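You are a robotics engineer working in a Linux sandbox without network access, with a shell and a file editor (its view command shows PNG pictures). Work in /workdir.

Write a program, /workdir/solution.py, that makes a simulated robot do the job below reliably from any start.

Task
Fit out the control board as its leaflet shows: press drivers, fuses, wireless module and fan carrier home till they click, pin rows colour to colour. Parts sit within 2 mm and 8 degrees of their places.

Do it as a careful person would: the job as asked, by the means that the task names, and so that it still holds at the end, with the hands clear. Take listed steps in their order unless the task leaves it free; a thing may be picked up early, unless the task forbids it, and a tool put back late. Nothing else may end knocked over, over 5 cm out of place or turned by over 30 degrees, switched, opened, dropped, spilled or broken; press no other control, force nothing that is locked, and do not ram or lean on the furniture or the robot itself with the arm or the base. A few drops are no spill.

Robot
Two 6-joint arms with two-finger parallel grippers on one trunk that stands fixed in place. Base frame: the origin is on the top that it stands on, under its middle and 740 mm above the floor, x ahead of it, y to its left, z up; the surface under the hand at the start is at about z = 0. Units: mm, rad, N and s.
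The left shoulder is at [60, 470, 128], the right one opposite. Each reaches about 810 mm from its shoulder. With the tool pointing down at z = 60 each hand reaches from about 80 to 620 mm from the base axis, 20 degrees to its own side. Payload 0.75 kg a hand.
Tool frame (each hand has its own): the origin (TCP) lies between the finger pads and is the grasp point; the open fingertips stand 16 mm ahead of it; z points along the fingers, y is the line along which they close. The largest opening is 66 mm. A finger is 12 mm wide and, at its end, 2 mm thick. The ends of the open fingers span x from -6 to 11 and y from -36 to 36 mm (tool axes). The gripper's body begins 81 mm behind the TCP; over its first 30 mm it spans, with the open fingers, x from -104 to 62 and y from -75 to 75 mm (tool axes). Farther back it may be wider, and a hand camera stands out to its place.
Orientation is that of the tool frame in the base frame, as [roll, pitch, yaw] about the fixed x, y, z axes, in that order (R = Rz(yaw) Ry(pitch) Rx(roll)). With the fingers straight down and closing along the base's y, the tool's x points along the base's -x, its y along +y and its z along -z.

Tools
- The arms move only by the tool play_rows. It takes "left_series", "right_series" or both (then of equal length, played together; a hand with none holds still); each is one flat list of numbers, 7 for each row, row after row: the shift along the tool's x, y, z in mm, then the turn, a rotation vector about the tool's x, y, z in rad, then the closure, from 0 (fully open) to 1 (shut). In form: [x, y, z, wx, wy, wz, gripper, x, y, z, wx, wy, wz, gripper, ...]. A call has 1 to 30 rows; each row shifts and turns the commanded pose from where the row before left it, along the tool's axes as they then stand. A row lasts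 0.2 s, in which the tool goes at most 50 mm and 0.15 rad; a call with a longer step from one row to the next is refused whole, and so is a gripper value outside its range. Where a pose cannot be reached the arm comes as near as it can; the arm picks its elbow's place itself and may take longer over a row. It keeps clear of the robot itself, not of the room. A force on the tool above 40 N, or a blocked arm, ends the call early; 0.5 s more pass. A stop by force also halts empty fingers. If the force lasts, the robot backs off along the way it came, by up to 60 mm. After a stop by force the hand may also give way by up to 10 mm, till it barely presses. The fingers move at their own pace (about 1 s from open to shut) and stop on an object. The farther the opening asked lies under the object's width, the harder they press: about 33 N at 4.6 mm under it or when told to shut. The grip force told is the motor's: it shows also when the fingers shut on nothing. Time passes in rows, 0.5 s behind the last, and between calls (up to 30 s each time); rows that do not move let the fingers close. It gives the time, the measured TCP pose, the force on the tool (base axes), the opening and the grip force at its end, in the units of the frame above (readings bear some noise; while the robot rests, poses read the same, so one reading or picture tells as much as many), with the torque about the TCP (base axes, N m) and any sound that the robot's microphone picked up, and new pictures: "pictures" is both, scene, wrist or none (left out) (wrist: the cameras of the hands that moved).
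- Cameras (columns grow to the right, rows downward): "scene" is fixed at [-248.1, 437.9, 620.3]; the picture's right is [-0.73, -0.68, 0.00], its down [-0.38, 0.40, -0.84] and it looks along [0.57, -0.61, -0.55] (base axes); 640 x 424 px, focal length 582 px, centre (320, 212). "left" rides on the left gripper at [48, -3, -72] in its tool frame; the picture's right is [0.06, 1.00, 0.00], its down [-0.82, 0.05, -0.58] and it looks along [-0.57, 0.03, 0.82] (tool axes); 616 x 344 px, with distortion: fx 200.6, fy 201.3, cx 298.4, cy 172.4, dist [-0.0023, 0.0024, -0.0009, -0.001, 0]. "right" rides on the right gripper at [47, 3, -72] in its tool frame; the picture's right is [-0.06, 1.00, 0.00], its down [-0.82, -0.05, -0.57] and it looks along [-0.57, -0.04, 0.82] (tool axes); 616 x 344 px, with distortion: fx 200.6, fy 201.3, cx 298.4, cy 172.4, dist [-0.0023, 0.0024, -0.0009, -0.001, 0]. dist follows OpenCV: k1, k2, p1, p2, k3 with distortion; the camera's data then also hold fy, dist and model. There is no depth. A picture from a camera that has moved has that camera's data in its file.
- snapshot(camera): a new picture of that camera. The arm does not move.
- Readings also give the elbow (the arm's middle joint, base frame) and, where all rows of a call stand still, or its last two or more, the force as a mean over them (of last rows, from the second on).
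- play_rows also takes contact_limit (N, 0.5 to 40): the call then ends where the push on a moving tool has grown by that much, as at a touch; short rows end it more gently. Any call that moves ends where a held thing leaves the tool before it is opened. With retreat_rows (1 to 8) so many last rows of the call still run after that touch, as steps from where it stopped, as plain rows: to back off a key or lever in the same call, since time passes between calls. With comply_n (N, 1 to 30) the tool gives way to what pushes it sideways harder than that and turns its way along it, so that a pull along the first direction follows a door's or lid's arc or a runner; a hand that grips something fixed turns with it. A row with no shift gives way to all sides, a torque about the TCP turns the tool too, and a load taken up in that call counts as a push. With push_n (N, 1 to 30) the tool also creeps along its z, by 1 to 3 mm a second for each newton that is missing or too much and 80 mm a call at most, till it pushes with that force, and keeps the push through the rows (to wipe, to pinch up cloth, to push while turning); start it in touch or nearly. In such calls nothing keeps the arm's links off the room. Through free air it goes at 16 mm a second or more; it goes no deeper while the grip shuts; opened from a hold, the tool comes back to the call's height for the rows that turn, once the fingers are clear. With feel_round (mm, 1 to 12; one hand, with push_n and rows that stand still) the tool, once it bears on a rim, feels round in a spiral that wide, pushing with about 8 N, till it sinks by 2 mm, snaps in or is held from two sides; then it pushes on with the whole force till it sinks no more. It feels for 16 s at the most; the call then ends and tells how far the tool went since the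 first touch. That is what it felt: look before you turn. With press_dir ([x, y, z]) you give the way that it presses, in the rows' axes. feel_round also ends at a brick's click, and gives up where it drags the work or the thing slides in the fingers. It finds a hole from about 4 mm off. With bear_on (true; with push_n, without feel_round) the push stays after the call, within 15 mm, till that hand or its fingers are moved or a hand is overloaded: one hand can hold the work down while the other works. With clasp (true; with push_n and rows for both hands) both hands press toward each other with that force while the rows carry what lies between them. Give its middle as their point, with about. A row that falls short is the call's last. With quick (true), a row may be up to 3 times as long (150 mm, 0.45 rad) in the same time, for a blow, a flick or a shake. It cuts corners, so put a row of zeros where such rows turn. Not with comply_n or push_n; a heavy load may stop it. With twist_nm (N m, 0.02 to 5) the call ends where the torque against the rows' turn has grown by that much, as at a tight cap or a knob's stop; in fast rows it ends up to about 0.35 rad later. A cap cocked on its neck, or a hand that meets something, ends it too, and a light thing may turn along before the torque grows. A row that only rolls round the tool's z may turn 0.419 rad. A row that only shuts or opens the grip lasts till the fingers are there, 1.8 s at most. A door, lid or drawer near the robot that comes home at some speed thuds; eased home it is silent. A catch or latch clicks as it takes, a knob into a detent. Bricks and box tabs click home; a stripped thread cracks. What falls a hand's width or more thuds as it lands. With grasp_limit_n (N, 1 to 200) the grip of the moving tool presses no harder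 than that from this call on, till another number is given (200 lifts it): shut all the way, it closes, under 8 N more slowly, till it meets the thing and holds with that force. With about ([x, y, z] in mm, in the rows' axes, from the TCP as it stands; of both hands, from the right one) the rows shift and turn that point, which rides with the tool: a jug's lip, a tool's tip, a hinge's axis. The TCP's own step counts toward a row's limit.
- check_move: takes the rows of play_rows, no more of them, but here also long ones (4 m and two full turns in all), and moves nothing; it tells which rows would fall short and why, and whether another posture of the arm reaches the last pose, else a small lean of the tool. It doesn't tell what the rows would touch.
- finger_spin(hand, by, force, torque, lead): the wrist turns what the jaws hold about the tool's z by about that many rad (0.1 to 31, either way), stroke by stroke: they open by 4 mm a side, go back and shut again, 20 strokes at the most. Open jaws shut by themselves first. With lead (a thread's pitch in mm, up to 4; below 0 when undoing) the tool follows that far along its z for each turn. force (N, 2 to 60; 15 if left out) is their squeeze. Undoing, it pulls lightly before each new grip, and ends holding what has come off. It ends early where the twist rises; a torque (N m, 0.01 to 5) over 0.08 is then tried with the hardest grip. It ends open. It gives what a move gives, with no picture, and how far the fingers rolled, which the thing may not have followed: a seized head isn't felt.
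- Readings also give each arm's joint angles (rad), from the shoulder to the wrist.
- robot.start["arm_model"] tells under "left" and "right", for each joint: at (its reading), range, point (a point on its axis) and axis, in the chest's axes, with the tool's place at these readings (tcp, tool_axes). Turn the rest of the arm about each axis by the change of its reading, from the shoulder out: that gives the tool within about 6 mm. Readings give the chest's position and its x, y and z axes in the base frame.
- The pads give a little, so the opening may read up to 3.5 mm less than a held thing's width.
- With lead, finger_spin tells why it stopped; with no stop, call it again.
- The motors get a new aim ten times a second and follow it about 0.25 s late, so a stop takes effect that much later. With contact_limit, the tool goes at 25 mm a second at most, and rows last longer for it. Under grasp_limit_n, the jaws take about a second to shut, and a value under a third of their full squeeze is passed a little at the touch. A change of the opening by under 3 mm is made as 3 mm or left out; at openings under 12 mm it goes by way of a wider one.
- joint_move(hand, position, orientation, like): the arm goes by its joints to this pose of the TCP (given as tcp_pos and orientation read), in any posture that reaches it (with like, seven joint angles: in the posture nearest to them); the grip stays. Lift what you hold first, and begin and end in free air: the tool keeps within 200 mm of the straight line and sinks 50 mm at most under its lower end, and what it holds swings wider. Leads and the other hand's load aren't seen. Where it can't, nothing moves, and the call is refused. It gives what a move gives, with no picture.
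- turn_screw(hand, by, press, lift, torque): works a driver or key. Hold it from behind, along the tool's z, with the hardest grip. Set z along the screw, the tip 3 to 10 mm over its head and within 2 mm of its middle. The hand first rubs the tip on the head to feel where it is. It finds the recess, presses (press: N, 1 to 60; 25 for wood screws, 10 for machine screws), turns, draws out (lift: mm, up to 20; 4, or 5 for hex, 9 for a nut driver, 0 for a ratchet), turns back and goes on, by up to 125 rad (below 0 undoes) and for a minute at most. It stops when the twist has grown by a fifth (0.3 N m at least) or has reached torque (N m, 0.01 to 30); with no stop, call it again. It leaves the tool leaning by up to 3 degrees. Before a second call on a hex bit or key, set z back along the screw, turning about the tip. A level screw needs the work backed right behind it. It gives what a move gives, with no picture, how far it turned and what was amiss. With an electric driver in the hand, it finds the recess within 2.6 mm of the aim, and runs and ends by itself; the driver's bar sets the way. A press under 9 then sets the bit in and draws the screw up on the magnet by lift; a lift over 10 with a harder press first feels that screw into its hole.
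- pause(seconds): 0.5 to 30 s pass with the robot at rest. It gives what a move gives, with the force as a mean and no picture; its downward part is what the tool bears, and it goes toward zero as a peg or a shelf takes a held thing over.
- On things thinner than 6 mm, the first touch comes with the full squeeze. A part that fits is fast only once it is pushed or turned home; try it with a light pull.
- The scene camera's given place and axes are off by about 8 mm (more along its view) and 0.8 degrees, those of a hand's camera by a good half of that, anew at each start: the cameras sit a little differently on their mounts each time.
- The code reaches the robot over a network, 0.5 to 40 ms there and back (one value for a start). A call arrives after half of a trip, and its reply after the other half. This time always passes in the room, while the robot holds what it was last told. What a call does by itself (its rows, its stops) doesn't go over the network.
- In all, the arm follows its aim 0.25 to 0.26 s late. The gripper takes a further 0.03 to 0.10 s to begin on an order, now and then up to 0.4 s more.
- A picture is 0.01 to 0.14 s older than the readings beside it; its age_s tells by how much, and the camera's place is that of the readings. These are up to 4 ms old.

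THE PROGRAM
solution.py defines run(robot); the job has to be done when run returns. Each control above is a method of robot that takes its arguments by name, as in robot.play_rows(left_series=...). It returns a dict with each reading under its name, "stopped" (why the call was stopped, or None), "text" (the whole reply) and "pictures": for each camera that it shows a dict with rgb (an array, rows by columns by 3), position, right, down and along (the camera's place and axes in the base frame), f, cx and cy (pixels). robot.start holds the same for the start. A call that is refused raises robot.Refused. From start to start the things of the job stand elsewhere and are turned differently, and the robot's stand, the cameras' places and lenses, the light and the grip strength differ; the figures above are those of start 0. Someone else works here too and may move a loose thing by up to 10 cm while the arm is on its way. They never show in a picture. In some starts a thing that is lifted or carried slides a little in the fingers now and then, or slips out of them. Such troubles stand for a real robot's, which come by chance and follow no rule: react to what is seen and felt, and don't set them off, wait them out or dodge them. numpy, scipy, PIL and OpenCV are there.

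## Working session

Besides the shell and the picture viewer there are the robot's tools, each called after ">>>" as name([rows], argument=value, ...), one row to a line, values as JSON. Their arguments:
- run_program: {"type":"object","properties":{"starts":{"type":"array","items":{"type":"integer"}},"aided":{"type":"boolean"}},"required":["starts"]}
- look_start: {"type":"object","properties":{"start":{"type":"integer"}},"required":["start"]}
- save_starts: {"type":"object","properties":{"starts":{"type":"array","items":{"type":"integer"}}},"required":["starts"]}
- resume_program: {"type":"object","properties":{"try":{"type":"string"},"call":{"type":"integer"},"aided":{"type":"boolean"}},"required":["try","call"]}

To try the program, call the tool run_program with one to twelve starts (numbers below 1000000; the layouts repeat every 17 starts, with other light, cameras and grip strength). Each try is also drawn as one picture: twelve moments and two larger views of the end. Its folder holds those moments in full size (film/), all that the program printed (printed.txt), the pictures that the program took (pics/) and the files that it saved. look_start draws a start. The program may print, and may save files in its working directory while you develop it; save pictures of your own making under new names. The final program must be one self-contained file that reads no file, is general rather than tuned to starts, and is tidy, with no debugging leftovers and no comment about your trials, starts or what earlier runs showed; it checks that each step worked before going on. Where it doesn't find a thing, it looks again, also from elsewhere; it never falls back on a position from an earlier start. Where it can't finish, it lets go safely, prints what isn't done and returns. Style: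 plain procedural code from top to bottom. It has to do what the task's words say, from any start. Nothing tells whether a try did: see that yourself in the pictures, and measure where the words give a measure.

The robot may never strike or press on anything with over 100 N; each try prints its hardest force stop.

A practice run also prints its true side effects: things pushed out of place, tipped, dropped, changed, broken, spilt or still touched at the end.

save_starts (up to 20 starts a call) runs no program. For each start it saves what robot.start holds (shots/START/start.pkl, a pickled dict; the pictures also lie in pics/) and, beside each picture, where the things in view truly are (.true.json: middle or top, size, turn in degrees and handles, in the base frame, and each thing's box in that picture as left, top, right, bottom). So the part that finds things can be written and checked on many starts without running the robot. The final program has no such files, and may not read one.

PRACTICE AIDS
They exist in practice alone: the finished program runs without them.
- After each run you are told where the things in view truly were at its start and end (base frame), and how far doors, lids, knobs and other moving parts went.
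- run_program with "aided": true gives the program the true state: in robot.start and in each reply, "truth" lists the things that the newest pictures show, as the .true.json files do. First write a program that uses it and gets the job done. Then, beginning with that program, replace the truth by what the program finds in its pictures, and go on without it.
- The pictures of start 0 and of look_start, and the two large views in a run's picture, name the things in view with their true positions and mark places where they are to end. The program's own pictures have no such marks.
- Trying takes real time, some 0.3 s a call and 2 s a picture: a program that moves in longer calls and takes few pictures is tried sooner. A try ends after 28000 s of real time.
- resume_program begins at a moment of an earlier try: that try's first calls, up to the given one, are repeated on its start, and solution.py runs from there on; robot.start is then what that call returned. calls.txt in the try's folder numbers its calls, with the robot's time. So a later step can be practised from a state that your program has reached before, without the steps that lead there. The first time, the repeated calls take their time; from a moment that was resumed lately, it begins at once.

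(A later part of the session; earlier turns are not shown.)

```bash
cd /workdir && cat src/h_work.py
```

```text
# ---------------------------------------------------------------- picking up

HALF_TURN = pose(turn('z', 180))
SYMMETRIC = ('red', 'yellow', 'carrier')


def places_for(name):
    """The poses on the board in which this part is right."""
    place = shift(*JOBS[name][1:])
    return [place, place @ HALF_TURN] if JOBS[name][0] in SYMMETRIC else [place]


def seating_cost(name, grip):
    """How awkward it is for the right hand to put the part in its place with this grip."""
    reach = max(joint_room('right', things['board']['pose'] @ place @ grip['tool']) for place in places_for(name))
    return 20 * max(0.3 - reach, 0) if reach > 0.03 else np.inf


def relocate(name, views):
    """Find the loose thing again in these close pictures; in its old pose a weaker match will do."""
    thing, point = things[name], middle_of(name)
    if thing['kind'] == 'carrier':
        T, quality = follow_carrier(views, thing['pose'], others(name))
    else:
        clues, ground = clues_around(views, point, 36, others(name)), ground_map()
        guesses = first_guesses(clues, thing['kind'], point, ground, 8)[0]
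        T, (_, quality) = locate(views, clues, thing['kind'], guesses, ground, thing['pose'])
    print('   relocate', name, np.round(between(thing['pose'], T) * [1, 1, 1, 57, 57, 57], 1), round(quality, 2))  # DEBUG
    if quality < (0.1 if (np.array(apart(thing['pose'], T)) > [4, 15]).any() else -0.1):
        del things[name]
        raise Setback('the %s is not where it was' % name)
    thing.update(pose=T, quality=quality)


def best_grip(hand, name, uses, T=None, near=None):
    """The least awkward grip for one of these uses, or None; near is a tool pose to stay close to."""
    T, maps, best = things[name]['pose'] if T is None else T, obstacles([name]), dict(total=np.inf)
    T = shift(0, 0, np.clip(-hover(models[JOBS[name][0]], T[None], ground_map())[0], 0, 3)) @ T
    for grip in sorted(grips_on(JOBS[name][0], T), key=lambda each: each['cost']):
        for spare in (5, 2.5):
            if grip['use'] in uses and grip['cost'] < best['total']:
                total = grip_cost(hand, grip, T, maps, spare)
                total += 0 if near is None else apart(near, T @ grip['tool'])[1] / 25
                if uses == ['pass']:
                    total += 1.5 * (grip['tool'][2, 0] < -0.5)
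                if uses == ['seat']:
                    total += seating_cost(name, grip)
                best = min(best, dict(grip, spare=spare, total=total), key=lambda each: each['total'])
    return best if best['total'] < np.inf else None


def squared(held, grip):
    """This pose in the hand with the gripped faces flat on the fingers."""
    closing, middle = held[:3, grip['axis']], apply(held, grip['middle'])
    square = Rotation.align_vectors([[0, np.sign(closing[1]), 0]], [closing])[0].as_matrix()
    return pose(square, middle * [1, 0, 1]) @ shift(*-middle) @ held


def close_on(hand, name, grip, T):
    """Shut the fingers on a thing at T; tells whether they hold it as meant, and else backs off."""
    set_gap(hand, 0)
    gap = arms[hand]['gap']
    print('   gap', hand, arms[hand]['gap'], grip['width'], arms[hand]['squeeze'], arms[hand]['force'])  # DEBUG
    if (2.5 if grip['use'] == 'move' else max(grip['width'] - 4, 2.5)) < gap < grip['width'] + 1.5:
        arms[hand]['holds'] = dict(grip, name=name, kind=JOBS[name][0], width=min(grip['width'], gap + 2),
                                   pose=squared(inv(tool_at(hand)) @ T, grip))
    else:
        set_gap(hand, max(grip['width'], gap) + 8)
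        glide(hand, backed(tool_at(hand), 45))
    return bool(arms[hand]['holds'])


def load_pose(hand):
    return tool_at(hand) @ arms[hand]['holds']['pose']


def slid(view, model, T, frame, leeway, swings):
    """The pose in this picture of a thing that was at T and may have slid, or swung so far, between the fingers."""
    clues, poses = clues_around([view], apply(T, model['middle']), model['radius'] + 18, list(things)), []
    for angle in swings:
        steps = np.array(list(itertools.product(spaced(11, 1.4), [0], spaced(11, 1.4), [0], [angle], [0])))
        tried = varied(T, model['middle'], frame, steps)
        scores = rate(clues, model, tried, 0.7, 2)
        best = tried[(scores - 0.015 * abs(scores.max()) * np.hypot(steps[:, 0], steps[:, 2])).argmax()]
        poses.append(refine([view], model, best, leeway, frame, best if angle else T))
    poses.append(refine([view], model, T, leeway, frame))
    return poses[(mismatch(view, model, poses) * [1.3 if apart(T, U)[1] > 6 else 1 for U in poses]).argmin()]


def merit_both_ways(view, model, T):
    clues = clues_around([view], apply(T, model['middle']), model['radius'] + 12, list(things))
    return rate(clues, model, np.array([T, T @ HALF_TURN]))


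def see_load(hand, own, side=None):
    """Measure how the thing sits in the hand and which way round it is, by the hand's own camera and the other."""
    load, tool = arms[hand]['holds'], tool_at(hand)
    model, T, frame = models[load['kind']], tool @ squared(load['pose'], load), tool[:3, :3]
    swings = spaced(5, 225 / model['radius'])
    if side:
        found = slid(side, model, T, frame, (3, 0.4, 3, 1, 5, 1), swings)
        back = (apply(T, model['middle']) - apply(found, model['middle'])) / 2 * (apart(T, found)[1] < 8)
        T = slid(own, model, shift(*back) @ found, frame, (1, 0.4, 1.5, 1, 1, 1), [0])
        seen = merit_both_ways(side, model, found) + merit_both_ways(own, model, T)
    else:
        T = slid(own, model, T, frame, (1.2, 0.4, 1.2, 1, 3, 1), swings)
        seen = merit_both_ways(own, model, T)
    new = inv(tool_at(hand)) @ T  # DEBUG
    D = new @ inv(load['pose'])  # DEBUG
    print('   load', hand, np.round(apply(new, model['middle']) - apply(load['pose'], model['middle']), 1), np.round(np.degrees(rotvec(D[:3, :3])), 1), 'own %.0f flipped %+.0f' % (seen[0], seen[1] - seen[0]), 'gap', arms[hand]['gap'])  # DEBUG
    link['seen'] = 0, seen[0], seen[1]  # DEBUG
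    load['pose'] = inv(tool) @ (T @ HALF_TURN if seen[1] > seen[0] + 20 and load['kind'] not in SYMMETRIC else T)


def look_across(hand, name, tool):
    """A picture of the thing from beside the line of sight that the hand has at this pose."""
    point = middle_of(name)
    away = (tool @ arms[hand]['mount'])[:3, 3] - point
    sides = [(np.degrees(np.arctan2(away[1], away[0])) + angle, elevation)
             for elevation in (50, 65) for angle in (90, -90, 60, -60, 120, -120)]
    return look_closely(hand, point, 130, sides, 1) or look_closely(hand, point, 170, sides, 1)


def pick(hand, name, grip, uses):
    """Come down on the thing in stages, looking at it anew from each, and lift it.

    Tells whether it did; from close by there may prove to be no grip for these uses."""
    def elsewhere(distance):
        return (np.array(apart(backed(things[name]['pose'] @ grip['tool'], distance), tool_at(hand))) > [4, 6]).any()

    park(OTHER[hand])
    open_to(hand, max(grip['width'] + 10, 40))
    views = [] if JOBS[name][0] == 'carrier' else look_across(hand, name, things[name]['pose'] @ grip['tool'])
    for distance in (65, 28, 28):
        if len(views) < 2 or elsewhere(distance):
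            T = things[name]['pose'] @ grip['tool']
            print('   grip', hand, grip['use'], grip['axis'], round(grip['total'], 1), grip['spare'], T[:3, 2].round(2), T[:3, 3].round())  # DEBUG
            open_to(hand, grip['width'] + 2 * grip['spare'])
            views.append(view_from(travel(hand, backed(T, distance), pictures='wrist'), hand))
            relocate(name, views)
            grip = best_grip(hand, name, uses, near=tool_at(hand))
            if not grip:
                return False
    T = things[name]['pose'] @ grip['tool']
    open_to(hand, grip['width'] + 2 * grip['spare'])
    if elsewhere(28):
        travel(hand, backed(T, 25))
    settle(hand, T)
    print('   at', between(T, tool_at(hand)).round(2), arms[hand]['force'])  # DEBUG
    if apart(tool_at(hand), T)[0] > 5.5:
        glide(hand, backed(tool_at(hand), 45))
        raise Setback('the fingers meet something')
    if not close_on(hand, name, grip, things[name]['pose']):
        raise Setback('the grip missed')
    del things[name]
    glide(hand, shift(0, 0, 45) @ tool_at(hand))
    return True


def release(hand):
    """Open the fingers and draw them back; returns a picture from there."""
    arms[hand]['holds'] = None
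    set_gap(hand, arms[hand]['gap'] + 9)
    return view_from(glide(hand, backed(tool_at(hand), 35), pictures='wrist'), hand)


# ---------------------------------------------------------------- setting down within reach

def free_spots(radius, hands, near):
    """Places on the bare table that these hands reach, the roomiest and nearest first."""
    room = cv2.distanceTransform((obstacles()[0] < 1).astype(np.uint8), cv2.DIST_L2, 3) * CELL
    spots = np.array(list(itertools.product(np.arange(130, 500, 15), np.arange(-540, 400, 15), [0.0])))
    cost = np.maximum(radius - on_map(room, spots), 0) + np.linalg.norm(spots[:, :2] - near, axis=1) / 15
    for hand in hands:
        cost += np.maximum(np.abs(np.hypot(spots[:, 0] - 60, spots[:, 1] - 470 * SIDE[hand]) - 400) - 150, 0)
    return spots[np.argsort(cost)]


def plan_setting_down(hand):
    """A resting pose for the load from which it is easily taken further, and the tool's pose for that."""
    load, maps, plans = arms[hand]['holds'], obstacles(), []
    model, fingers = models[load['kind']], finger_points(load['width'] + 8)
    rest = min(model['rests'], key=lambda R: (load['pose'][:3, :3] @ R[2])[2])
    large = load['kind'] == 'carrier'
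    spots = free_spots(110, {hand, 'right'}, (320, -400)) if large else free_spots(45, SIDE, (230, 0))
    for spot in spots[:120:10]:
        for T in spread_out(model, [rest], spot[:1], spot[1:2], np.arange(0, 360, 30)):
            tool = T @ inv(load['pose'])
            tool[2, 3] += max(0.5 - apply(tool, fingers)[:, 2].min(), 0)
            if (min(joint_room(hand, tool), joint_room(hand, shift(0, 0, 40) @ tool)) > 0.1
                    and room_for(hand, [tool], maps)[0] > -1 and headroom(tool[None], BODY, maps[2])[0] > 5):
                grip = best_grip('right', load['name'], ['seat'], T) or best_grip('left', load['name'], ['pass'], T)
                plans.append(((grip['total'] if grip else 50) + apart(tool, tool_at(hand))[1] / 200, T, tool))
        if plans and min(plan[0] for plan in plans) < 6:
            break
    if not plans:
        raise Setback('no place to set it down')
    return min(plans, key=lambda each: each[0])[1:]


def set_down(hand):
    load = arms[hand]['holds']
    T, tool = plan_setting_down(hand)
    print('   set down', hand, T[:3, 3].round(), tool[:3, 2].round(2))  # DEBUG
    park(OTHER[hand])
    travel(hand, shift(0, 0, 35) @ tool)
    settle(hand, tool, 1.5)
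    things[load['name']] = dict(kind=load['kind'], pose=T)
    relocate(load['name'], [release(hand)])


def easiest_pick(name):
    """Cost and hand of the least awkward grip of any use."""
    return min(((best_grip(hand, name, ANY_USE) or dict(total=np.inf))['total'], hand) for hand in SIDE)


def shift_aside(name):
    cost, hand = easiest_pick(name)
    if cost == np.inf:
        raise Setback('no way to grip the %s' % name)
    if pick(hand, name, best_grip(hand, name, ANY_USE), ANY_USE):
        set_down(hand)


def neighbours(kind, T, distance):
    """The loose things that come this near, seen from above, to a part at T; the nearest first."""
    own, gaps = apply(T, models[kind]['points'][::8])[:, None, :2], {}
    for name in loose():
        if things[name]['pose'] is not T:
            gaps[name] = np.linalg.norm(own - apply(things[name]['pose'], model_of(name)['points'][::8])[:, :2], axis=2).min()
    return sorted((name for name in gaps if gaps[name] < distance), key=gaps.get)


# ---------------------------------------------------------------- from hand to hand

def plan_meeting(pairs):
    """The best of these pairs of tool poses on a part (cost, left, right), and the part's pose for it."""
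    maps, plans, spot = obstacles(), [], free_spots(40, SIDE, (230, 0))[0]
    for (number, (extra, left, right)), height in itertools.product(enumerate(pairs), (60, 130, 200)):
        for cost, T in meetings(left, right, spot + height * UP):
            room = headroom(np.array([T @ left, T @ right]), BODY, maps[2]).min()
            if room > 10 and extra < np.inf:
                plans.append((extra + cost + max(25 - room, 0) / 15 + height / 60, number, T))
    if not plans:
        raise Setback('the hands cannot meet')
    return min(plans, key=lambda each: each[0])[1:]


def offer():
    """Hold the left hand's load out to the right one; returns the grip with which that is to take it."""
    load = arms['left']['holds']
    grips = [grip for grip in grips_on(load['kind']) if grip['axis'] != load['axis']]
    for _ in range(2):
        planned = load['pose']
        number, T = plan_meeting([(seating_cost(load['name'], grip), inv(planned), grip['tool']) for grip in grips])
        see_load('left', view_from(travel('left', T @ inv(planned), pictures='wrist'), 'left'))
        if apart(planned, load['pose'])[1] < 10:
            break
    return grips[number]


def see_offered(view, T):
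    """The left hand's load as the right camera sees it, near T; its distance is taken from the arms."""
    model = models[arms['left']['holds']['kind']]
    middle, camera = apply(T, model['middle']), camera_of(view)
    frame = axes(middle - camera[:3, 3], camera[:3, 0])
    clues = clues_around([view], middle, model['radius'] + 18, list(things))
    T = climb(clues, model, T, [3, 3, 0, 0, 0, 0], [1.5, 1.5, 1.5, 0, 0], frame)
    return refine([view], model, T, (3, 3, 0.7, 1.5, 1.5, 1.5), frame, load_pose('left'))


def hand_over():
    name, grip = arms['left']['holds']['name'], offer()
    for short in (0, 2.5):
        T = load_pose('left')
        open_to('right', grip['width'] + 12)
        for move, distance in ((travel, 50), (glide, 18)):
            T = see_offered(view_from(move('right', backed(T @ grip['tool'], distance), pictures='wrist'), 'right'), T)
        print('   offered', (inv(tool_at('right')) @ T)[:3, 3] - (inv(tool_at('right')) @ load_pose('left'))[:3, 3])  # DEBUG
        settle('right', backed(T @ grip['tool'], short))
        if close_on('right', name, grip, T):
            side = release('left')
            see_load('right', snap('right'), side)
            return park('left')
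        see_load('left', snap('left'))
    raise Setback('the right hand cannot take it over')


def inspect():
    """Show the right hand's load to the left camera, from the side."""
    load = arms['right']['holds']
    if load['kind'] == 'carrier':
        return
    right, middle = inv(load['pose']), models[load['kind']]['middle']
    sides = [backed(pose(axes(sign * right[:3, 1], -sign * right[:3, 0]), middle) @ inv(TIP), 35) for sign in (1, -1)]
    number, T = plan_meeting([(0, left, right) for left in sides])
    travel('right', T @ right)
    open_to('left', 50)
    side = view_from(travel('left', load_pose('right') @ sides[number], pictures='wrist'), 'left')
    see_load('right', snap('right'), side)
    park('left')


def fetch(name):
    """Get the part into the right hand, held from its top."""
    for _ in range(5):
        direct, passed = best_grip('right', name, ['seat']), best_grip('left', name, ['pass'])
        least = easiest_pick(name)[0]
        near = [other for other in neighbours(JOBS[name][0], things[name]['pose'], 40) if easiest_pick(other)[0] < least - 8]
        if near:
            shift_aside(near[0])
        elif direct and direct['total'] < least + 8:
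            if pick('right', name, direct, ['seat']):
                return inspect()
        elif passed and passed['total'] < least + 8:
            if pick('left', name, passed, ['pass']):
                return hand_over()
        else:
            shift_aside(name)
    raise Setback('it cannot be taken from its top')


# ---------------------------------------------------------------- pressing home

# After each push that misses the holes the aim is varied: mm along the rows, degrees of twist.
VARIATIONS = [(0, 0), (0, 0), (0, 0.7), (0, -0.7), (1, 0), (-1, 0)]


def see_board(view):
    """The board's pose as this picture of the right hand shows it."""
    mask, load = clear_of(view, [name for name in things if name in JOBS]), arms['right']['holds']
    for corners in corners_of(models[load['kind']]['boxes'] + np.r_[[-1.5] * 3, [1.5] * 3, 0]):
        fill_hull(mask, view['K'], apply(inv(arms['right']['mount']) @ load['pose'], corners))
    T = refine([view], models['board'], things['board']['pose'], (1.5, 1.5, 1.5, 0.2, 0.2, 0.3), masks=[mask])
    print('   board', (between(things['board']['pose'], T) * [1, 1, 1, 57, 57, 57]).round(2))  # DEBUG
    return T


def has_slid(view):
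    """Whether the right hand's own camera sees its load elsewhere than it was measured."""
    load = arms['right']['holds']
    measured, middle = load['pose'], shift(*models[load['kind']]['middle'])
    see_load('right', view)
    seen, load['pose'] = load['pose'], measured
    return (np.array(apart(measured @ middle, seen @ middle)) > [2.2, 6]).any()


def line_up(name, wary):
    """Bring the pins just over their holes; returns the part's place as the right hand sees it.

    If wary, it returns None where the part has slid in the fingers on the way."""
    load, board, model = arms['right']['holds'], things['board']['pose'], models[JOBS[name][0]]
    place = max(places_for(name), key=lambda each: joint_room('right', board @ each @ inv(load['pose'])))
    aside, twist = VARIATIONS[link['misses'] % len(VARIATIONS)]

    def over(height):
        return board @ place @ pose(turn('z', twist), [aside, 0, model['pins'] + height]) @ inv(load['pose'])

    for move, height in ((travel, 28), (glide, 10)):
        tips = apply(inv(load['pose']), finger_corners(0, 1)[0])[:, 2].min()
        if joint_room('right', over(0)) < 0 or over(0)[2, 2] > -0.8 or tips < -0.9:
            raise Setback('it sits badly in the fingers')
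        view = view_from(move('right', over(height), pictures='wrist'), 'right')
        if load['kind'] == 'carrier':
            see_load('right', view)
        elif wary and has_slid(view):
            print('   SLID')  # DEBUG
            return None
        else:
            board = see_board(view)
    sink('right', over(0), model['radius'] + 15)
    return board @ place


def push(force, rows, **options):
    """Push down; where that does not stop by itself, a last touch takes the strain out of the arm."""
    reply = stay('right', rows, push_n=force, press_dir=(-tool_at('right')[2, :3]).tolist(), **options)
    print('   push', force, [l[-20:] for l in reply['text'].split('\n') if 'went' in l], arms['right']['force'], arms['right']['gap'])  # DEBUG
    if not reply['stopped']:
        play('right', [backward('right', shift(0, 0, -6) @ arms['right']['aim'])], contact_limit=0.5)
        print('   eased', arms['right']['force'])  # DEBUG


def plug_in(name, goal):
    """Feel for the holes and push; tells whether it clicked."""
    kind, clicks = JOBS[name][0], link['clicks']
    print('   over', (between(goal, load_pose('right')) * [1, 1, 1, 57, 57, 57]).round(2))  # DEBUG
    try:
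        push(20, 5, feel_round=3)
        print('   now', (between(goal, load_pose('right')) * [1, 1, 1, 57, 57, 57]).round(2))  # DEBUG
        off = between(goal, load_pose('right'))
        if link['clicks'] == clicks and off[2] < models[kind]['pins'] - 2.5 and np.hypot(*off[:2]) < 2.2:
            push(25, 20)
            print('   now', (between(goal, load_pose('right')) * [1, 1, 1, 57, 57, 57]).round(2))  # DEBUG
    except Setback:
        if link['clicks'] == clicks:
            things[name] = dict(kind=kind, pose=shift(0, 0, 4) @ goal)
            raise
    link['misses'] += link['clicks'] == clicks
    return link['clicks'] > clicks


def press_home(name):
    grip = arms['right']['holds']
    for attempt in range(5):
        if attempt:
            inspect()
        goal = line_up(name, wary=attempt % 2 == 0)
        if link['doubtful']:
            glide('right', shift(0, 0, 30) @ tool_at('right'))
            raise Setback('something on the board has come loose')
        if goal is not None and plug_in(name, goal):
            things[name] = dict(kind=JOBS[name][0], pose=goal, seated=dict(grip, tool=inv(grip['pose'])))
            link['misses'] = 0
            return release('right')
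        glide('right', shift(0, 0, 30) @ tool_at('right'))
    raise Setback('it does not go in')


def press_again(name):
    """Grip a seated part as before and push it once more; if it is not there, it counts as missing."""
    thing, grip = things[name], things[name]['seated']
    park('left')
    open_to('right', grip['width'] + 10)
    view = view_from(travel('right', backed(thing['pose'] @ grip['tool'], 30), pictures='wrist'), 'right')
    quality = merit(clues_around([view], middle_of(name), 30, others(name)), model_of(name), thing['pose'])[1]
    print('   again', name, round(quality, 2))  # DEBUG
    del things[name]
    if quality > -0.4:
        settle('right', thing['pose'] @ grip['tool'])
        if close_on('right', name, grip, thing['pose']):
            things[name] = thing
            push(20, 12)
            release('right')


# ---------------------------------------------------------------- the job

def let_go():
    """Set down what the hands hold and take them out of the way."""
    for hand in sorted(arms, key=lambda each: bool(arms[each]['holds'])):
        try:
            if room_for(hand, [tool_at(hand)], obstacles())[0] < 10:
                glide(hand, shift(0, 0, 35) @ tool_at(hand))
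            if arms[hand]['holds']:
                set_down(hand)
            park(hand)
        except MISHAPS as mishap:
            print('%s hand: %s' % (hand, mishap))


def fit(name):
    """Put one part in its place, of equal ones the handiest."""
    kind = JOBS[name][0]
    if not loose(kind):
        raise Setback('it is not to be seen')
    handiest = min(loose(kind), key=lambda each: easiest_pick(each)[0])
    swapped = {name: handiest, handiest: name}
    things.update({swapped[each]: things.pop(each) for each in swapped if each in things})
    for other in neighbours(kind, things['board']['pose'] @ places_for(name)[0], 25):
        if other != name:
            shift_aside(other)
    fetch(name)
    press_home(name)


def work():
    """Fit the parts in their order; after a setback, look round again for whatever is missing."""
    attempts = dict.fromkeys(JOBS, 0)
    for _ in range(10 * len(JOBS)):
        if not unfinished() or attempts[unfinished()[0]] == 8:
            return
        name = unfinished()[0]
        link['hook'](name, attempts[name])  # DEBUG
        try:
            if link['doubtful']:
                press_again(link['doubtful'].pop(0))
                continue
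            kind, attempt = JOBS[name][0], attempts[name]
            attempts[name] += 1
            if attempt > 1 or not loose(kind) or attempt and any(other not in things for other in JOBS):
                search(kind, 20 * max(attempt - 1, 0))
            fit(name)
        except MISHAPS as mishap:
            print('%s: %s' % (name, mishap))
            import traceback; isinstance(mishap, Setback) or print(traceback.format_exc())  # DEBUG
            let_go()


def run(robot):
    begin(robot)
    build_models()
    try:
        survey()
        work()
    except MISHAPS as mishap:
        print(mishap)
        import traceback; isinstance(mishap, Setback) or print(traceback.format_exc())  # DEBUG
    let_go()
    left = unfinished() + [name + ' (may have come loose)' for name in link['doubtful']]
    print('not done: ' + ', '.join(left) if left else 'all parts are home')
```

```bash
cd /workdir && cat dev_solution.py; ls dev; cat dev/devrun.py 2>/dev/null || cat devrun.py; cat dev/t51.py dev/t52.py dev/t53.py dev/ed.py
```

```text
import sys; sys.path[:0]=['/workdir','/workdir/dev']
import devrun
def run(robot): devrun.full(robot)
__pycache__
base.py
board1.pkl
board2.pkl
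board3.pkl
cal_007_start0.pkl
cal_007_start3.pkl
cal_008_start13.pkl
cal_008_start14.pkl
cal_008_start16.pkl
cal_008_start4.pkl
cal_008_start5.pkl
cal_008_start6.pkl
cal_008_start8.pkl
cal_008_start9.pkl
calib1.py
cases.py
check.py
col0.py
collect1.py
common.py
devrun.py
e1.py
e2.py
e3.py
ed.py
eng.py
exp_creep.py
fing0.py
fing1.py
fitboard0.py
fitboard1.py
fitboard2.py
fm0r.npy
gcal.py
handovers.pkl
items_a.pkl
items_all.pkl
items_car.pkl
par.pkl
r1.txt
r2.txt
rect.py
replay.py
sfit.py
sh.py
shapefit.py
shapes.py
t1.py
t10.py
t11.py
t12.py
t13.py
t14.py
t15.py
t16.py
t17.py
t18.py
t19.py
t2.py
t20.py
t21.py
t22.py
t23.py
t24.py
t25.py
t26.py
t27.py
t28.py
t29.py
t3.py
t30.py
t31.py
t32.py
t33.py
t34.py
t35.py
t36.py
t37.py
t38.py
t39.py
t4.py
t40.py
t41.py
t42.py
t43.py
t44.py
t45.py
t46.py
t47.py
t48.py
t49.py
t5.py
t50.py
t51.py
t52.py
t53.py
t6.py
t7.py
t8.py
t9.py
wrap.py
import sys; sys.path[:0]=['/workdir','/workdir/dev']
import sol
from sol import *
from wrap import Logged
import pickle,time
np.set_printoptions(precision=2,suppress=True,linewidth=170)
def save_state(tag):
    R=link['robot']; pickle.dump((arms,things,link['clutter'],R.n-1),open(f'state_{tag}.pkl','wb')); print('STATE',tag,'call',R.n-1)
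def load_state(robot,path):
    R=Logged(robot); a,t,c,n=pickle.load(open(path,'rb')); link.update(robot=R,random=np.random.default_rng(0),clutter=c,clicks=0,misses=0,doubtful=[]); arms.update(a); things.update(t); note_readings(robot.start); return R
def show(truth=None):
    for n in things:
        T=things[n]['pose']; print('  ',n,middle_of(n),'tilt %.0f'%np.degrees(np.arccos(T[2,2])),'q %.2f'%things[n].get('quality',0))
def hook(name,attempt):
    R=link['robot']; R.tag=name; print('==',name,attempt,'call',R.n-1,'cpu %.0f'%time.process_time(),flush=True)
    pickle.dump((arms,things,link['clutter'],R.n-1),open(f'state_{R.n-1}.pkl','wb'))
    if name=='driver X' and attempt==0 and not link['doubtful']: show()
def full(robot):
    so=sys.stdout; sys.stdout=open('dev.txt','w',buffering=1)
    import cases; R=Logged(robot); cases.install(R,'cases.pkl'); link['hook']=hook; sol.run(R)
    import resource; print('cpu %.0f mem %.0f'%(time.process_time(),resource.getrusage(0).ru_maxrss/1e3)); sys.stdout=so
from common import *
import glob,io,contextlib
# regression: replay relocate (gold, yellow) and survey cases, report differences
for d in sorted(sum([glob.glob(f'/workdir/runs/{r}_start*') for r in sys.argv[1:]],[])):
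    run=os.path.basename(d); dq=[]
    if not os.path.exists(d+'/cases.pkl'): continue
    first=True
    for c,args,L in each_case(run,['relocate','find_loose_things']):
        if c['fn']=='relocate' and things[args[0]]['kind'] not in('gold','yellow'): continue
        if c['fn']!='relocate':
            if not first: continue
            first=False
        with contextlib.redirect_stdout(io.StringIO()):
            try: getattr(sol,c['fn'])(*args)
            except Setback: pass
        for n in JOBS:
            a=c['after'][1].get(n)
            if c['fn']=='relocate' and n!=args[0]: continue
            if (a is None)!=(n not in things): print(run,c['fn'],c['n'],n,'was',a is not None,'now',n in things); continue
            if a is None: continue
            m=models[a['kind']]['middle']
            b=min((t for t in things.values() if t['kind']==a['kind']),key=lambda t:apart(t['pose']@shift(*m),a['pose']@shift(*m))[0])
            e=min((apart(a['pose']@shift(*m),b['pose']@shift(*m)@H) for H in ([np.eye(4),HALF_TURN] if a['kind'] in SYMMETRIC else [np.eye(4)])),key=lambda x:x[1])
            if e[0]>1.5 or e[1]>8: print(run,c['fn'],c['n'],n,np.round(e,1),round(a.get('quality',0),2),round(b.get('quality',0),2))
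            if a['kind'] in('gold','yellow'): dq.append(b.get('quality',0)-a.get('quality',0))
    print(run,np.round([np.min(dq),np.mean(dq),np.max(dq)],2),flush=True)
from common import *
# t52.py run name k : the first k relocate cases of this part, with truth
run,name=sys.argv[1:3]; ks=list(map(int,sys.argv[3].split(','))); ims=[]; k=-1
for c,(nm,views),L in each_case(run,['relocate']):
    if nm!=name: continue
    k+=1
    if k not in ks: continue
    th=things[name]; m=models[th['kind']]; T0=th['pose']; print(c['n'],true_of(L,c['n'],th['kind'],middle_of(name)),middle_of(name))
    try: relocate(name,views)
    except Setback: pass
    poses,merits,odds=link['found']; print(np.c_[merits,odds,[apply(T,m['middle']) for T in poses],[tilt_of(T) for T in poses]])
    best=poses[(merits[:,0]*odds).argmax()]
    for v in views[:2]:
        p=pixels(v['K'],apply(inv(camera_of(v))@T0,m['middle'])).astype(int); win=np.clip(np.r_[p-36,p+36],0,[616,344,616,344])
        ims+=[cv2.resize(np.ascontiguousarray(cut(v['rgb'],win)[::-1,::-1,::-1]),None,fx=3,fy=3,interpolation=cv2.INTER_CUBIC),overlay(v,m,inv(camera_of(v))@best,3,win=win,label=f"{c['n']}")]
tile(ims,4,'/workdir/v/a.png')
from common import *
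ims=[]
for c,(nm,views),L in each_case('028_start173',['relocate']):
    if c['n']!=238: continue
    m=models['yellow']; print(things['board']['pose'][:3,3], [x for x in L[0]['r']['truth'] if 'fuse' in x['name']])
    ground=ground_map(); clues=clues_around(views,middle_of(nm),36,others(nm))
    for yaw in (42,132):
        T=spread_out(m,[turn('x',180)],[311.],[-69.],[yaw])[0]
        for k in range(2): T=climb(clues,m,T,[3,3,0,0,0,5],[1.5,1.5,0,0,0])
        print(apply(T,m['middle']),merit(clues,m,T),hover(m,T[None],ground),[merit([cl],m,T) for cl in clues])
        if yaw==132:
          for v,cl in zip(views,clues):
            ims.append(overlay(v,m,inv(camera_of(v))@T,4,20))
            win=window(v,m,inv(camera_of(v))@T,20); lk=likeness(v,win)
            ims.append(cv2.resize((np.dstack([lk[BLACK],lk[YELLOW],lk[ORANGE]])[::-1,::-1]*255).astype(np.uint8),None,fx=4,fy=4,interpolation=cv2.INTER_NEAREST))
            p=pixels(v['K'],apply(inv(camera_of(v))@T,[0,0,7])).astype(int); print(v['rgb'][p[1],p[0]]/arms['right']['table']/lighting(v)[p[1],p[0]],v['rgb'][p[1],p[0]])
    G=first_guesses(clues,'yellow',middle_of(nm),ground,8)[0]
    print([(apply(T,m['middle']).round(),round(tilt_of(T))) for T in G])
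tile(ims,4,'/workdir/v/a.png')
import re
def sub(f,a,b):
    f='/workdir/src/'+f+('' if f.endswith('.py') else '.py'); s=open(f).read(); assert s.count(a)==1,(f,a,s.count(a)); open(f,'w').write(s.replace(a,b))
def fn(f,name,new):
    f='/workdir/src/'+f+('' if f.endswith('.py') else '.py'); s=open(f).read()
    i=s.index('\ndef %s('%name)+1; j=re.search(r'\n\n\n(?=\S)|\n*\Z',s[i:]).start()+i
    new=new.strip('\n')
    open(f,'w').write(s[:i]+new+s[j:] if new else s[:i]+s[j:].lstrip('\n'))
```

```bash
cd /workdir && cat dev/common.py dev/cases.py dev/wrap.py dev/check.py; ls runs | tail -30; du -sh runs; df -h /workdir | tail -1
```

```text
import sys; sys.path[:0]=['/workdir','/workdir/dev']
import sol
from sol import *
import pickle,types,time,os,json
from wrap import load
np.set_printoptions(precision=2,suppress=True,linewidth=170)
RUNS=['007_start0','007_start3']+['008_start%d'%s for s in(4,5,6,8,9,13,14,16)]
def tile(ims,cols,name):
    h=max(i.shape[0] for i in ims); w=max(i.shape[1] for i in ims)
    ims=[cv2.copyMakeBorder(np.ascontiguousarray(i),0,h-i.shape[0],0,w-i.shape[1],cv2.BORDER_CONSTANT) for i in ims]
    while len(ims)%cols: ims.append(np.zeros_like(ims[0]))
    cv2.imwrite(name,np.vstack([np.hstack(ims[i:i+cols]) for i in range(0,len(ims),cols)]))
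def open_run(run):
    L=load(f'/workdir/runs/{run}/log.pkl'); begin(types.SimpleNamespace(start=L[0]['r'])); V=[]
    for e in L[1:]:
        if 'left_tcp_pos' in e['r']: note_readings(e['r'])
        for h in e['r'].get('pictures') or {}:
            if h in SIDE: v=view_from(e['r'],h); v['tag']=e['tag']; v['n']=e['n']; V.append(v)
    return L,V
def overlay(view,model,T,sc=3,pad=10,win=None,label=''):
    win=window(view,model,T,pad) if win is None else win
    if win[2]-win[0]<2 or win[3]-win[1]<2: return np.zeros((10,10,3),np.uint8)
    lab,z=render(view,model,T,win,sc)
    im=cv2.resize(np.ascontiguousarray(view['rgb'][win[1]:win[3],win[0]:win[2],::-1]),None,fx=sc,fy=sc,interpolation=cv2.INTER_CUBIC)
    e=np.zeros(lab.shape,bool); e[:,:-1]|=lab[:,1:]!=lab[:,:-1]; e[:-1]|=lab[1:]!=lab[:-1]
    im[e]=(im[e]*0.45+np.array([255,255,0])*0.55).astype(np.uint8); im=np.ascontiguousarray(im[::-1,::-1])
    cv2.putText(im,label,(2,12),0,0.4,(0,255,255),1); return im
def open_state(run,tag='survey'):
    L,V=open_run(run); a,t,c,n=pickle.load(open(f'/workdir/runs/{run}/state_{tag}.pkl','rb')); arms.update(a); things.update(t); link['clutter']=c
    return L,V
def jac(hand,q):
    T=forward(hand,q); R=T[:3,:3]; cols=[]
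    for k in range(6):
        s=between(T,forward(hand,q+1e-5*np.eye(6)[k]))/1e-5; cols.append(np.r_[R@s[:3]/1000,R@s[3:]])
    return np.array(cols).T
def open_resumed(run,state):
    L=load(f'/workdir/runs/{run}/log.pkl'); a,t,c,n=pickle.load(open(state,'rb')); arms.update(a); things.clear(); things.update(t); link.update(clutter=c,random=np.random.default_rng(0)); V=[]
    for e in L[1:]:
        if 'left_tcp_pos' in e['r']: note_readings(e['r'])
        for h in e['r'].get('pictures') or {}:
            if h in SIDE: v=view_from(e['r'],h); v['tag']=e['tag']; v['n']=e['n']; V.append(v)
    return L,V
import copy
R18=['018_start%d'%s for s in(0,3,6,7,14,16)]
def each_case(run,fns):
    L=load(f'/workdir/runs/{run}/log.pkl'); C=load(f'/workdir/runs/{run}/cases.pkl')
    if not models: build_models()
    for c in C:
        if c['fn'] not in fns: continue
        def back(a):
            if isinstance(a,dict) and 'VIEW' in a:
                k=a['VIEW']; j=k
                while 'left_tcp_pos' not in L[j]['r']: j-=1
                note_readings(L[j]['r']); v=view_from(L[k]['r'],a['hand']); v['n']=k; return v
            if isinstance(a,list): return [back(b) for b in a]
            return a
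        arms.update(copy.deepcopy(c['arms'])); args=[back(a) for a in c['args']]
        arms.update(copy.deepcopy(c['arms'])); things.clear(); things.update(copy.deepcopy(c['things']))
        link.update(random=np.random.default_rng(0),clutter=c.get('clutter',np.zeros(MAP_SHAPE)).astype(np.float32))
        yield c,args,L
WORD=dict(blue='blue',gold='gold',red='red',yellow='yellow',module='wireless',carrier='carrier')
def true_of(L,n,kind,p,near=0):
    for k in sorted(range(max(n-near,0),min(n+near+1,len(L))),key=lambda k:abs(k-n)):
        tr=[x for x in L[k]['r'].get('truth') or [] if WORD[kind] in x['name']]
        if tr: return min(tr,key=lambda x:np.linalg.norm(np.array(x['centre'])-p))
def tilt_of(T): return np.degrees(np.arccos(np.clip(T[2,2],-1,1)))
def yaw_of(T):
    R=T[:3,:3]@turn('z',-90); return np.degrees(np.arctan2(R[1,0],R[0,0]))
"""record the vision calls of a run (live or replayed) as cases"""
import sys; sys.path[:0]=['/workdir','/workdir/dev']
import sol,pickle,copy,numpy as np
def install(R,path):
    f=open(path,'wb'); vf=sol.view_from
    def view_from(reply,hand):
        v=vf(reply,hand); v['n']=R.n-1; return v
    sol.view_from=view_from
    def strip(a):
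        if isinstance(a,dict) and 'rgb' in a: return {'VIEW':a['n'],'hand':a['hand']}
        if isinstance(a,list): return [strip(b) for b in a]
        return a
    def wrap(name):
        g=getattr(sol,name)
        def h(*a,**k):
            case=copy.deepcopy(dict(fn=name,n=R.n-1,args=[strip(b) for b in a],kw=k,arms=sol.arms,things=sol.things))
            if name in('find_loose_things',): case['clutter']=sol.link['clutter'].astype(np.uint8)
            try: return g(*a,**k)
            finally:
                case['after']=copy.deepcopy((sol.arms,sol.things)); pickle.dump(case,f); f.flush()
        setattr(sol,name,h)
    for name in('relocate','see_load','see_board','find_loose_things','close_on'):
        if hasattr(sol,name): wrap(name)
import pickle,time,zlib
class Logged:
    """robot wrapper that keeps every call and reply"""
    def __init__(s,robot):
        s._r=robot; s.start=robot.start; s.Refused=robot.Refused; s.tag=''; s.n=0
        s.f=open('log.pkl','wb'); s._put('start',{},robot.start)
    def _put(s,name,kw,r):
        pickle.dump(dict(n=s.n,name=name,kw=kw,r=dict(r),tag=s.tag),s.f); s.f.flush(); s.n+=1
    def __getattr__(s,name):
        f=getattr(s._r,name)
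        def g(**kw):
            r=f(**kw); s._put(name,kw,r); return r
        return g
def load(path):
    out=[]
    with open(path,'rb') as f:
        while True:
            try: out.append(pickle.load(f))
            except Exception: return out
from common import *
import glob,re
for d in sorted(glob.glob(f'/workdir/runs/{sys.argv[1]}_start*'),key=lambda p:int(p.split('start')[-1])):
    L=load(d+'/log.pkl'); seat={}
    for e in L:
        for x in e['r'].get('truth') or []:
            if 'centre' in x and 'driver' in x['name'] and 24<x['centre'][2]<29 and x['centre'][1]<-20 and x.get('tilt',0)<30 and e['tag'] in('wireless module','fan carrier'):
                seat[round(x['centre'][1]/6)]=(x['name'][0],int(x['centre'][1]),int(x['centre'][2]),int(x['yaw']),x.get('tilt'))
    txt=open(d+('/dev.txt' if os.path.exists(d+'/dev.txt') else '/printed.txt')).read().split('\n')
    ev=[l for l in txt if l and not l.startswith((' ','==','cpu'))]
    cnt=lambda w:sum(w in l for l in txt)
    print(d.split('/')[-1],len(L),sorted(set(seat.values()),key=lambda s:-s[1]),'over',cnt(' over '),'p25',cnt('push 25'),'setdown',cnt('set down'),'thud',cnt('thud'),ev,[l.split()[-1] for l in txt if 'nuts' in l])
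020_start8
020_start9
021_start10
021_start11
021_start12
021_start13
021_start15
022_start101
022_start102
023_start0
023_start10
023_start12
023_start8
024_start19
024_start22
024_start25
024_start26
024_start29
024_start32
025_start22
026_start22
027_start22
028_start170
028_start171
028_start172
028_start173
028_start174
028_start175
029_start174
030_start174
6.6G	runs
/dev/vda        252G  8.5G   73G  11% /
```

```bash
cd /workdir && grep -n "20 A fuse" -A12 runs/028_start173/dev.txt | head -150
```

```text
25:   20 A fuse [302.81 -67.71   8.58] tilt 0 q 0.37
26-   grip left pass 0 2.0 5 [ 0.  0. -1.] [139.  60.  20.]
27-   relocate driver X [ 0.2 -0.5  2.2 -0.   0.1 -0. ] 0.45
28-   grip left pass 0 2.0 5 [-0. -0. -1.] [140.  59.  20.]
29-   relocate driver X [-0.2 -0.1 -1.2  0.   0.   0. ] 0.63
30-   at [ 0.71  0.06 -0.3   0.   -0.    0.  ] [-2.3 11.4  0.3]
31-   gap left 19.4 20.3 31.8 [-3.2  9.9 -0.3]
32-   load left [-0.2  0.2 -0.2] [-0.   1.2  0.1] own 1078 flipped -96 gap 19.4
33-   offered [-0.33 -0.7   0.01]
34-   gap right 9.1 11.2 32.5 [-0.5  0.7  3.3]
35-   load right [-0.1 -0.2 -0.5] [ 0.1 -0.  -0.1] own 524 flipped -124 gap 9.1
36-   load right [ 0.2  0.  -0.8] [-0.1 -0.7  0. ] own 307 flipped -38 gap 9.1
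37-   board [-0.21  0.08  0.74  0.07  0.09  0.32]
--
153:== 20 A fuse 0 call 213 cpu 70
154-   fan 0.61 5278
155-   carrier [ 378. -166.] 0.71 0.79
156-   fan 0.4 4071
157-   carrier [ 378. -175.] 0.53 0.49
158-   fan -0.75 2857
159-   carrier [347. -60.] 0.32 -1.51
160-   fan -0.78 3352
161-   carrier [216. 254.] 0.29 -1.56
162-   fan -0.77 3567
163-   carrier [ 444. -261.] 0.27 -1.54
164-   fan 0.63 7495
165-   carrier [ 378. -166.] 0.68 0.79
--
175:   relocate 20 A fuse [   8.1   -2.4   -3.3  125.7    2.1 -125.5] 0.03
176:20 A fuse: the 20 A fuse is not where it was
177:== 20 A fuse 1 call 239 cpu 91
178-   fan 0.61 5216
179-   carrier [ 378. -166.] 0.72 0.78
180-   fan -0.6 1302
181-   carrier [ 409. -262.] 0.54 -1.21
182-   fan -0.75 2956
183-   carrier [346. -61.] 0.32 -1.5
184-   fan -0.72 3177
185-   carrier [227. 262.] 0.29 -1.45
186-   fan -0.44 3392
187-   carrier [314. 246.] 0.27 -0.88
188-   fan 0.61 7483
189-   carrier [ 378. -166.] 0.66 0.77
--
199:   relocate 20 A fuse [  6.3  -0.1   9.  142.9 -16.6 -37.8] 0.01
200:20 A fuse: the 20 A fuse is not where it was
201:== 20 A fuse 2 call 264 cpu 110
202-   fan 0.59 4618
203-   carrier [ 378. -166.] 0.7 0.8
204-   fan 0.38 2088
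205-   carrier [ 383. -171.] 0.53 0.7
206-   fan -0.79 3098
207-   carrier [219. 250.] 0.31 -1.59
208-   fan -0.78 5191
209-   carrier [347. -62.] 0.3 -1.55
210-   fan -0.23 2702
211-   carrier [ 258. -546.] 0.29 -0.46
212-   fan 0.63 7512
213-   carrier [ 378. -166.] 0.67 0.78
--
223:   relocate 20 A fuse [  6.6  -1.6  -3.   13.  -88.8  13.1] 0.03
224:20 A fuse: the 20 A fuse is not where it was
225:== 20 A fuse 3 call 289 cpu 129
226-   fan 0.61 6480
227-   carrier [ 378. -166.] 0.72 0.79
228-   fan -0.8 3098
229-   carrier [ 407. -265.] 0.48 -1.6
230-   fan -0.8 4582
231-   carrier [348. -61.] 0.34 -1.6
232-   fan -0.44 4107
233-   carrier [277. 193.] 0.27 -0.88
234-   fan -0.62 4675
235-   carrier [294. 274.] 0.27 -1.25
236-   fan 0.65 7510
237-   carrier [ 378. -166.] 0.66 0.79
--
247:   relocate 20 A fuse [ 1.8 -2.5  0.4 -0.5 11.9 -2.8] 0.02
248-   grip right seat 0 11.4 2.5 [-0.34 -0.04 -0.94] [311. -69.  25.]
249:   relocate 20 A fuse [   6.5    0.9   -2.   132.    12.5 -106.6] 0.04
250:20 A fuse: the 20 A fuse is not where it was
251:== 20 A fuse 4 call 316 cpu 149
252-   fan 0.63 10063
253-   carrier [ 378. -166.] 0.73 0.75
254-   fan -0.55 780
255-   carrier [ 410. -250.] 0.51 -1.1
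256-   fan 0.33 2605
257-   carrier [ 366. -155.] 0.35 0.33
258-   fan 0.0 0
259-   carrier [ 117. -151.] 0.32 0.0
260-   fan -0.41 4385
261-   carrier [305. 256.] 0.28 -0.82
262-   fan 0.66 9251
263-   carrier [ 379. -166.] 0.66 0.78
--
283:   relocate 20 A fuse [ -7.7   1.3   5.1   2.7 125.7   7.1] 0.08
284:20 A fuse: the 20 A fuse is not where it was
285:== 20 A fuse 5 call 345 cpu 184
286-   fan 0.63 5247
287-   carrier [ 378. -166.] 0.75 0.75
288-   fan -0.26 1541
289-   carrier [ 405. -243.] 0.45 -0.51
290-   fan 0.01 2551
291-   carrier [ 362. -143.] 0.41 0.01
292-   fan -0.75 1848
293-   carrier [202. 250.] 0.28 -1.5
294-   fan -0.06 1992
295-   carrier [294. 247.] 0.26 -0.36
296-   fan 0.64 8068
297-   carrier [ 378. -166.] 0.67 0.78
--
317:   relocate 20 A fuse [-8.5  2.  -3.2 -7.2 89.3  7.4] 0.03
318:20 A fuse: the 20 A fuse is not where it was
319:== 20 A fuse 6 call 373 cpu 221
320-   fan 0.57 5857
321-   carrier [ 378. -166.] 0.72 0.79
322-   fan 0.12 3909
323-   carrier [ 383. -184.] 0.57 0.23
324-   fan -0.64 4941
325-   carrier [347. -60.] 0.33 -1.29
326-   fan 0.0 0
327-   carrier [ 107. -433.] 0.29 0.0
328-   fan -0.84 3600
329-   carrier [273. 181.] 0.29 -1.67
330-   fan 0.61 9812
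331-   carrier [ 378. -166.] 0.68 0.76
--
362:   relocate 20 A fuse [0.8 1.2 0.9 1.4 0.1 0. ] 0.11
363-   grip left move 2 12.6 5 [-0.3  -0.54 -0.79] [311. -61.  14.]
364:   relocate 20 A fuse [  -4.3   -4.1    6.3 -117.1  -18.5  116.7] 0.28
365-   grip left seat 0 3.0 5 [-0.19 -0.17 -0.97] [308. -63.  26.]
366:   relocate 20 A fuse [ 0.4  0.3  0.1 -0.   0.2  0.6] 0.32
367-   at [ 1.01 -1.31 -4.54 -0.   -0.    0.01] [-12.6  20.1  -1.2]
368-   gap left 0.0 4.85 32.5 [ 2.9 -3.2  3. ]
369:20 A fuse: the grip missed
370:== 20 A fuse 7 call 426 cpu 265
371-   fan 0.61 4653
372-   carrier [ 324. -404.] 0.73 0.77
373-   fan -0.7 4280
374-   carrier [ 277. -313.] 0.45 -1.41
375-   fan -0.11 20
376-   carrier [ 363. -455.] 0.44 -0.22
377-   fan -0.59 7447
378-   carrier [240. 258.] 0.32 -1.18
379-   fan -0.44 2237
380-   carrier [319. 247.] 0.28 -0.87
381-   fan 0.61 4649
382-   carrier [ 324. -404.] 0.61 0.77
--
402:   relocate 20 A fuse [  -0.6    2.1    7.3 -174.9    2.6   15.2] 0.01
403:20 A fuse: the 20 A fuse is not where it was
```

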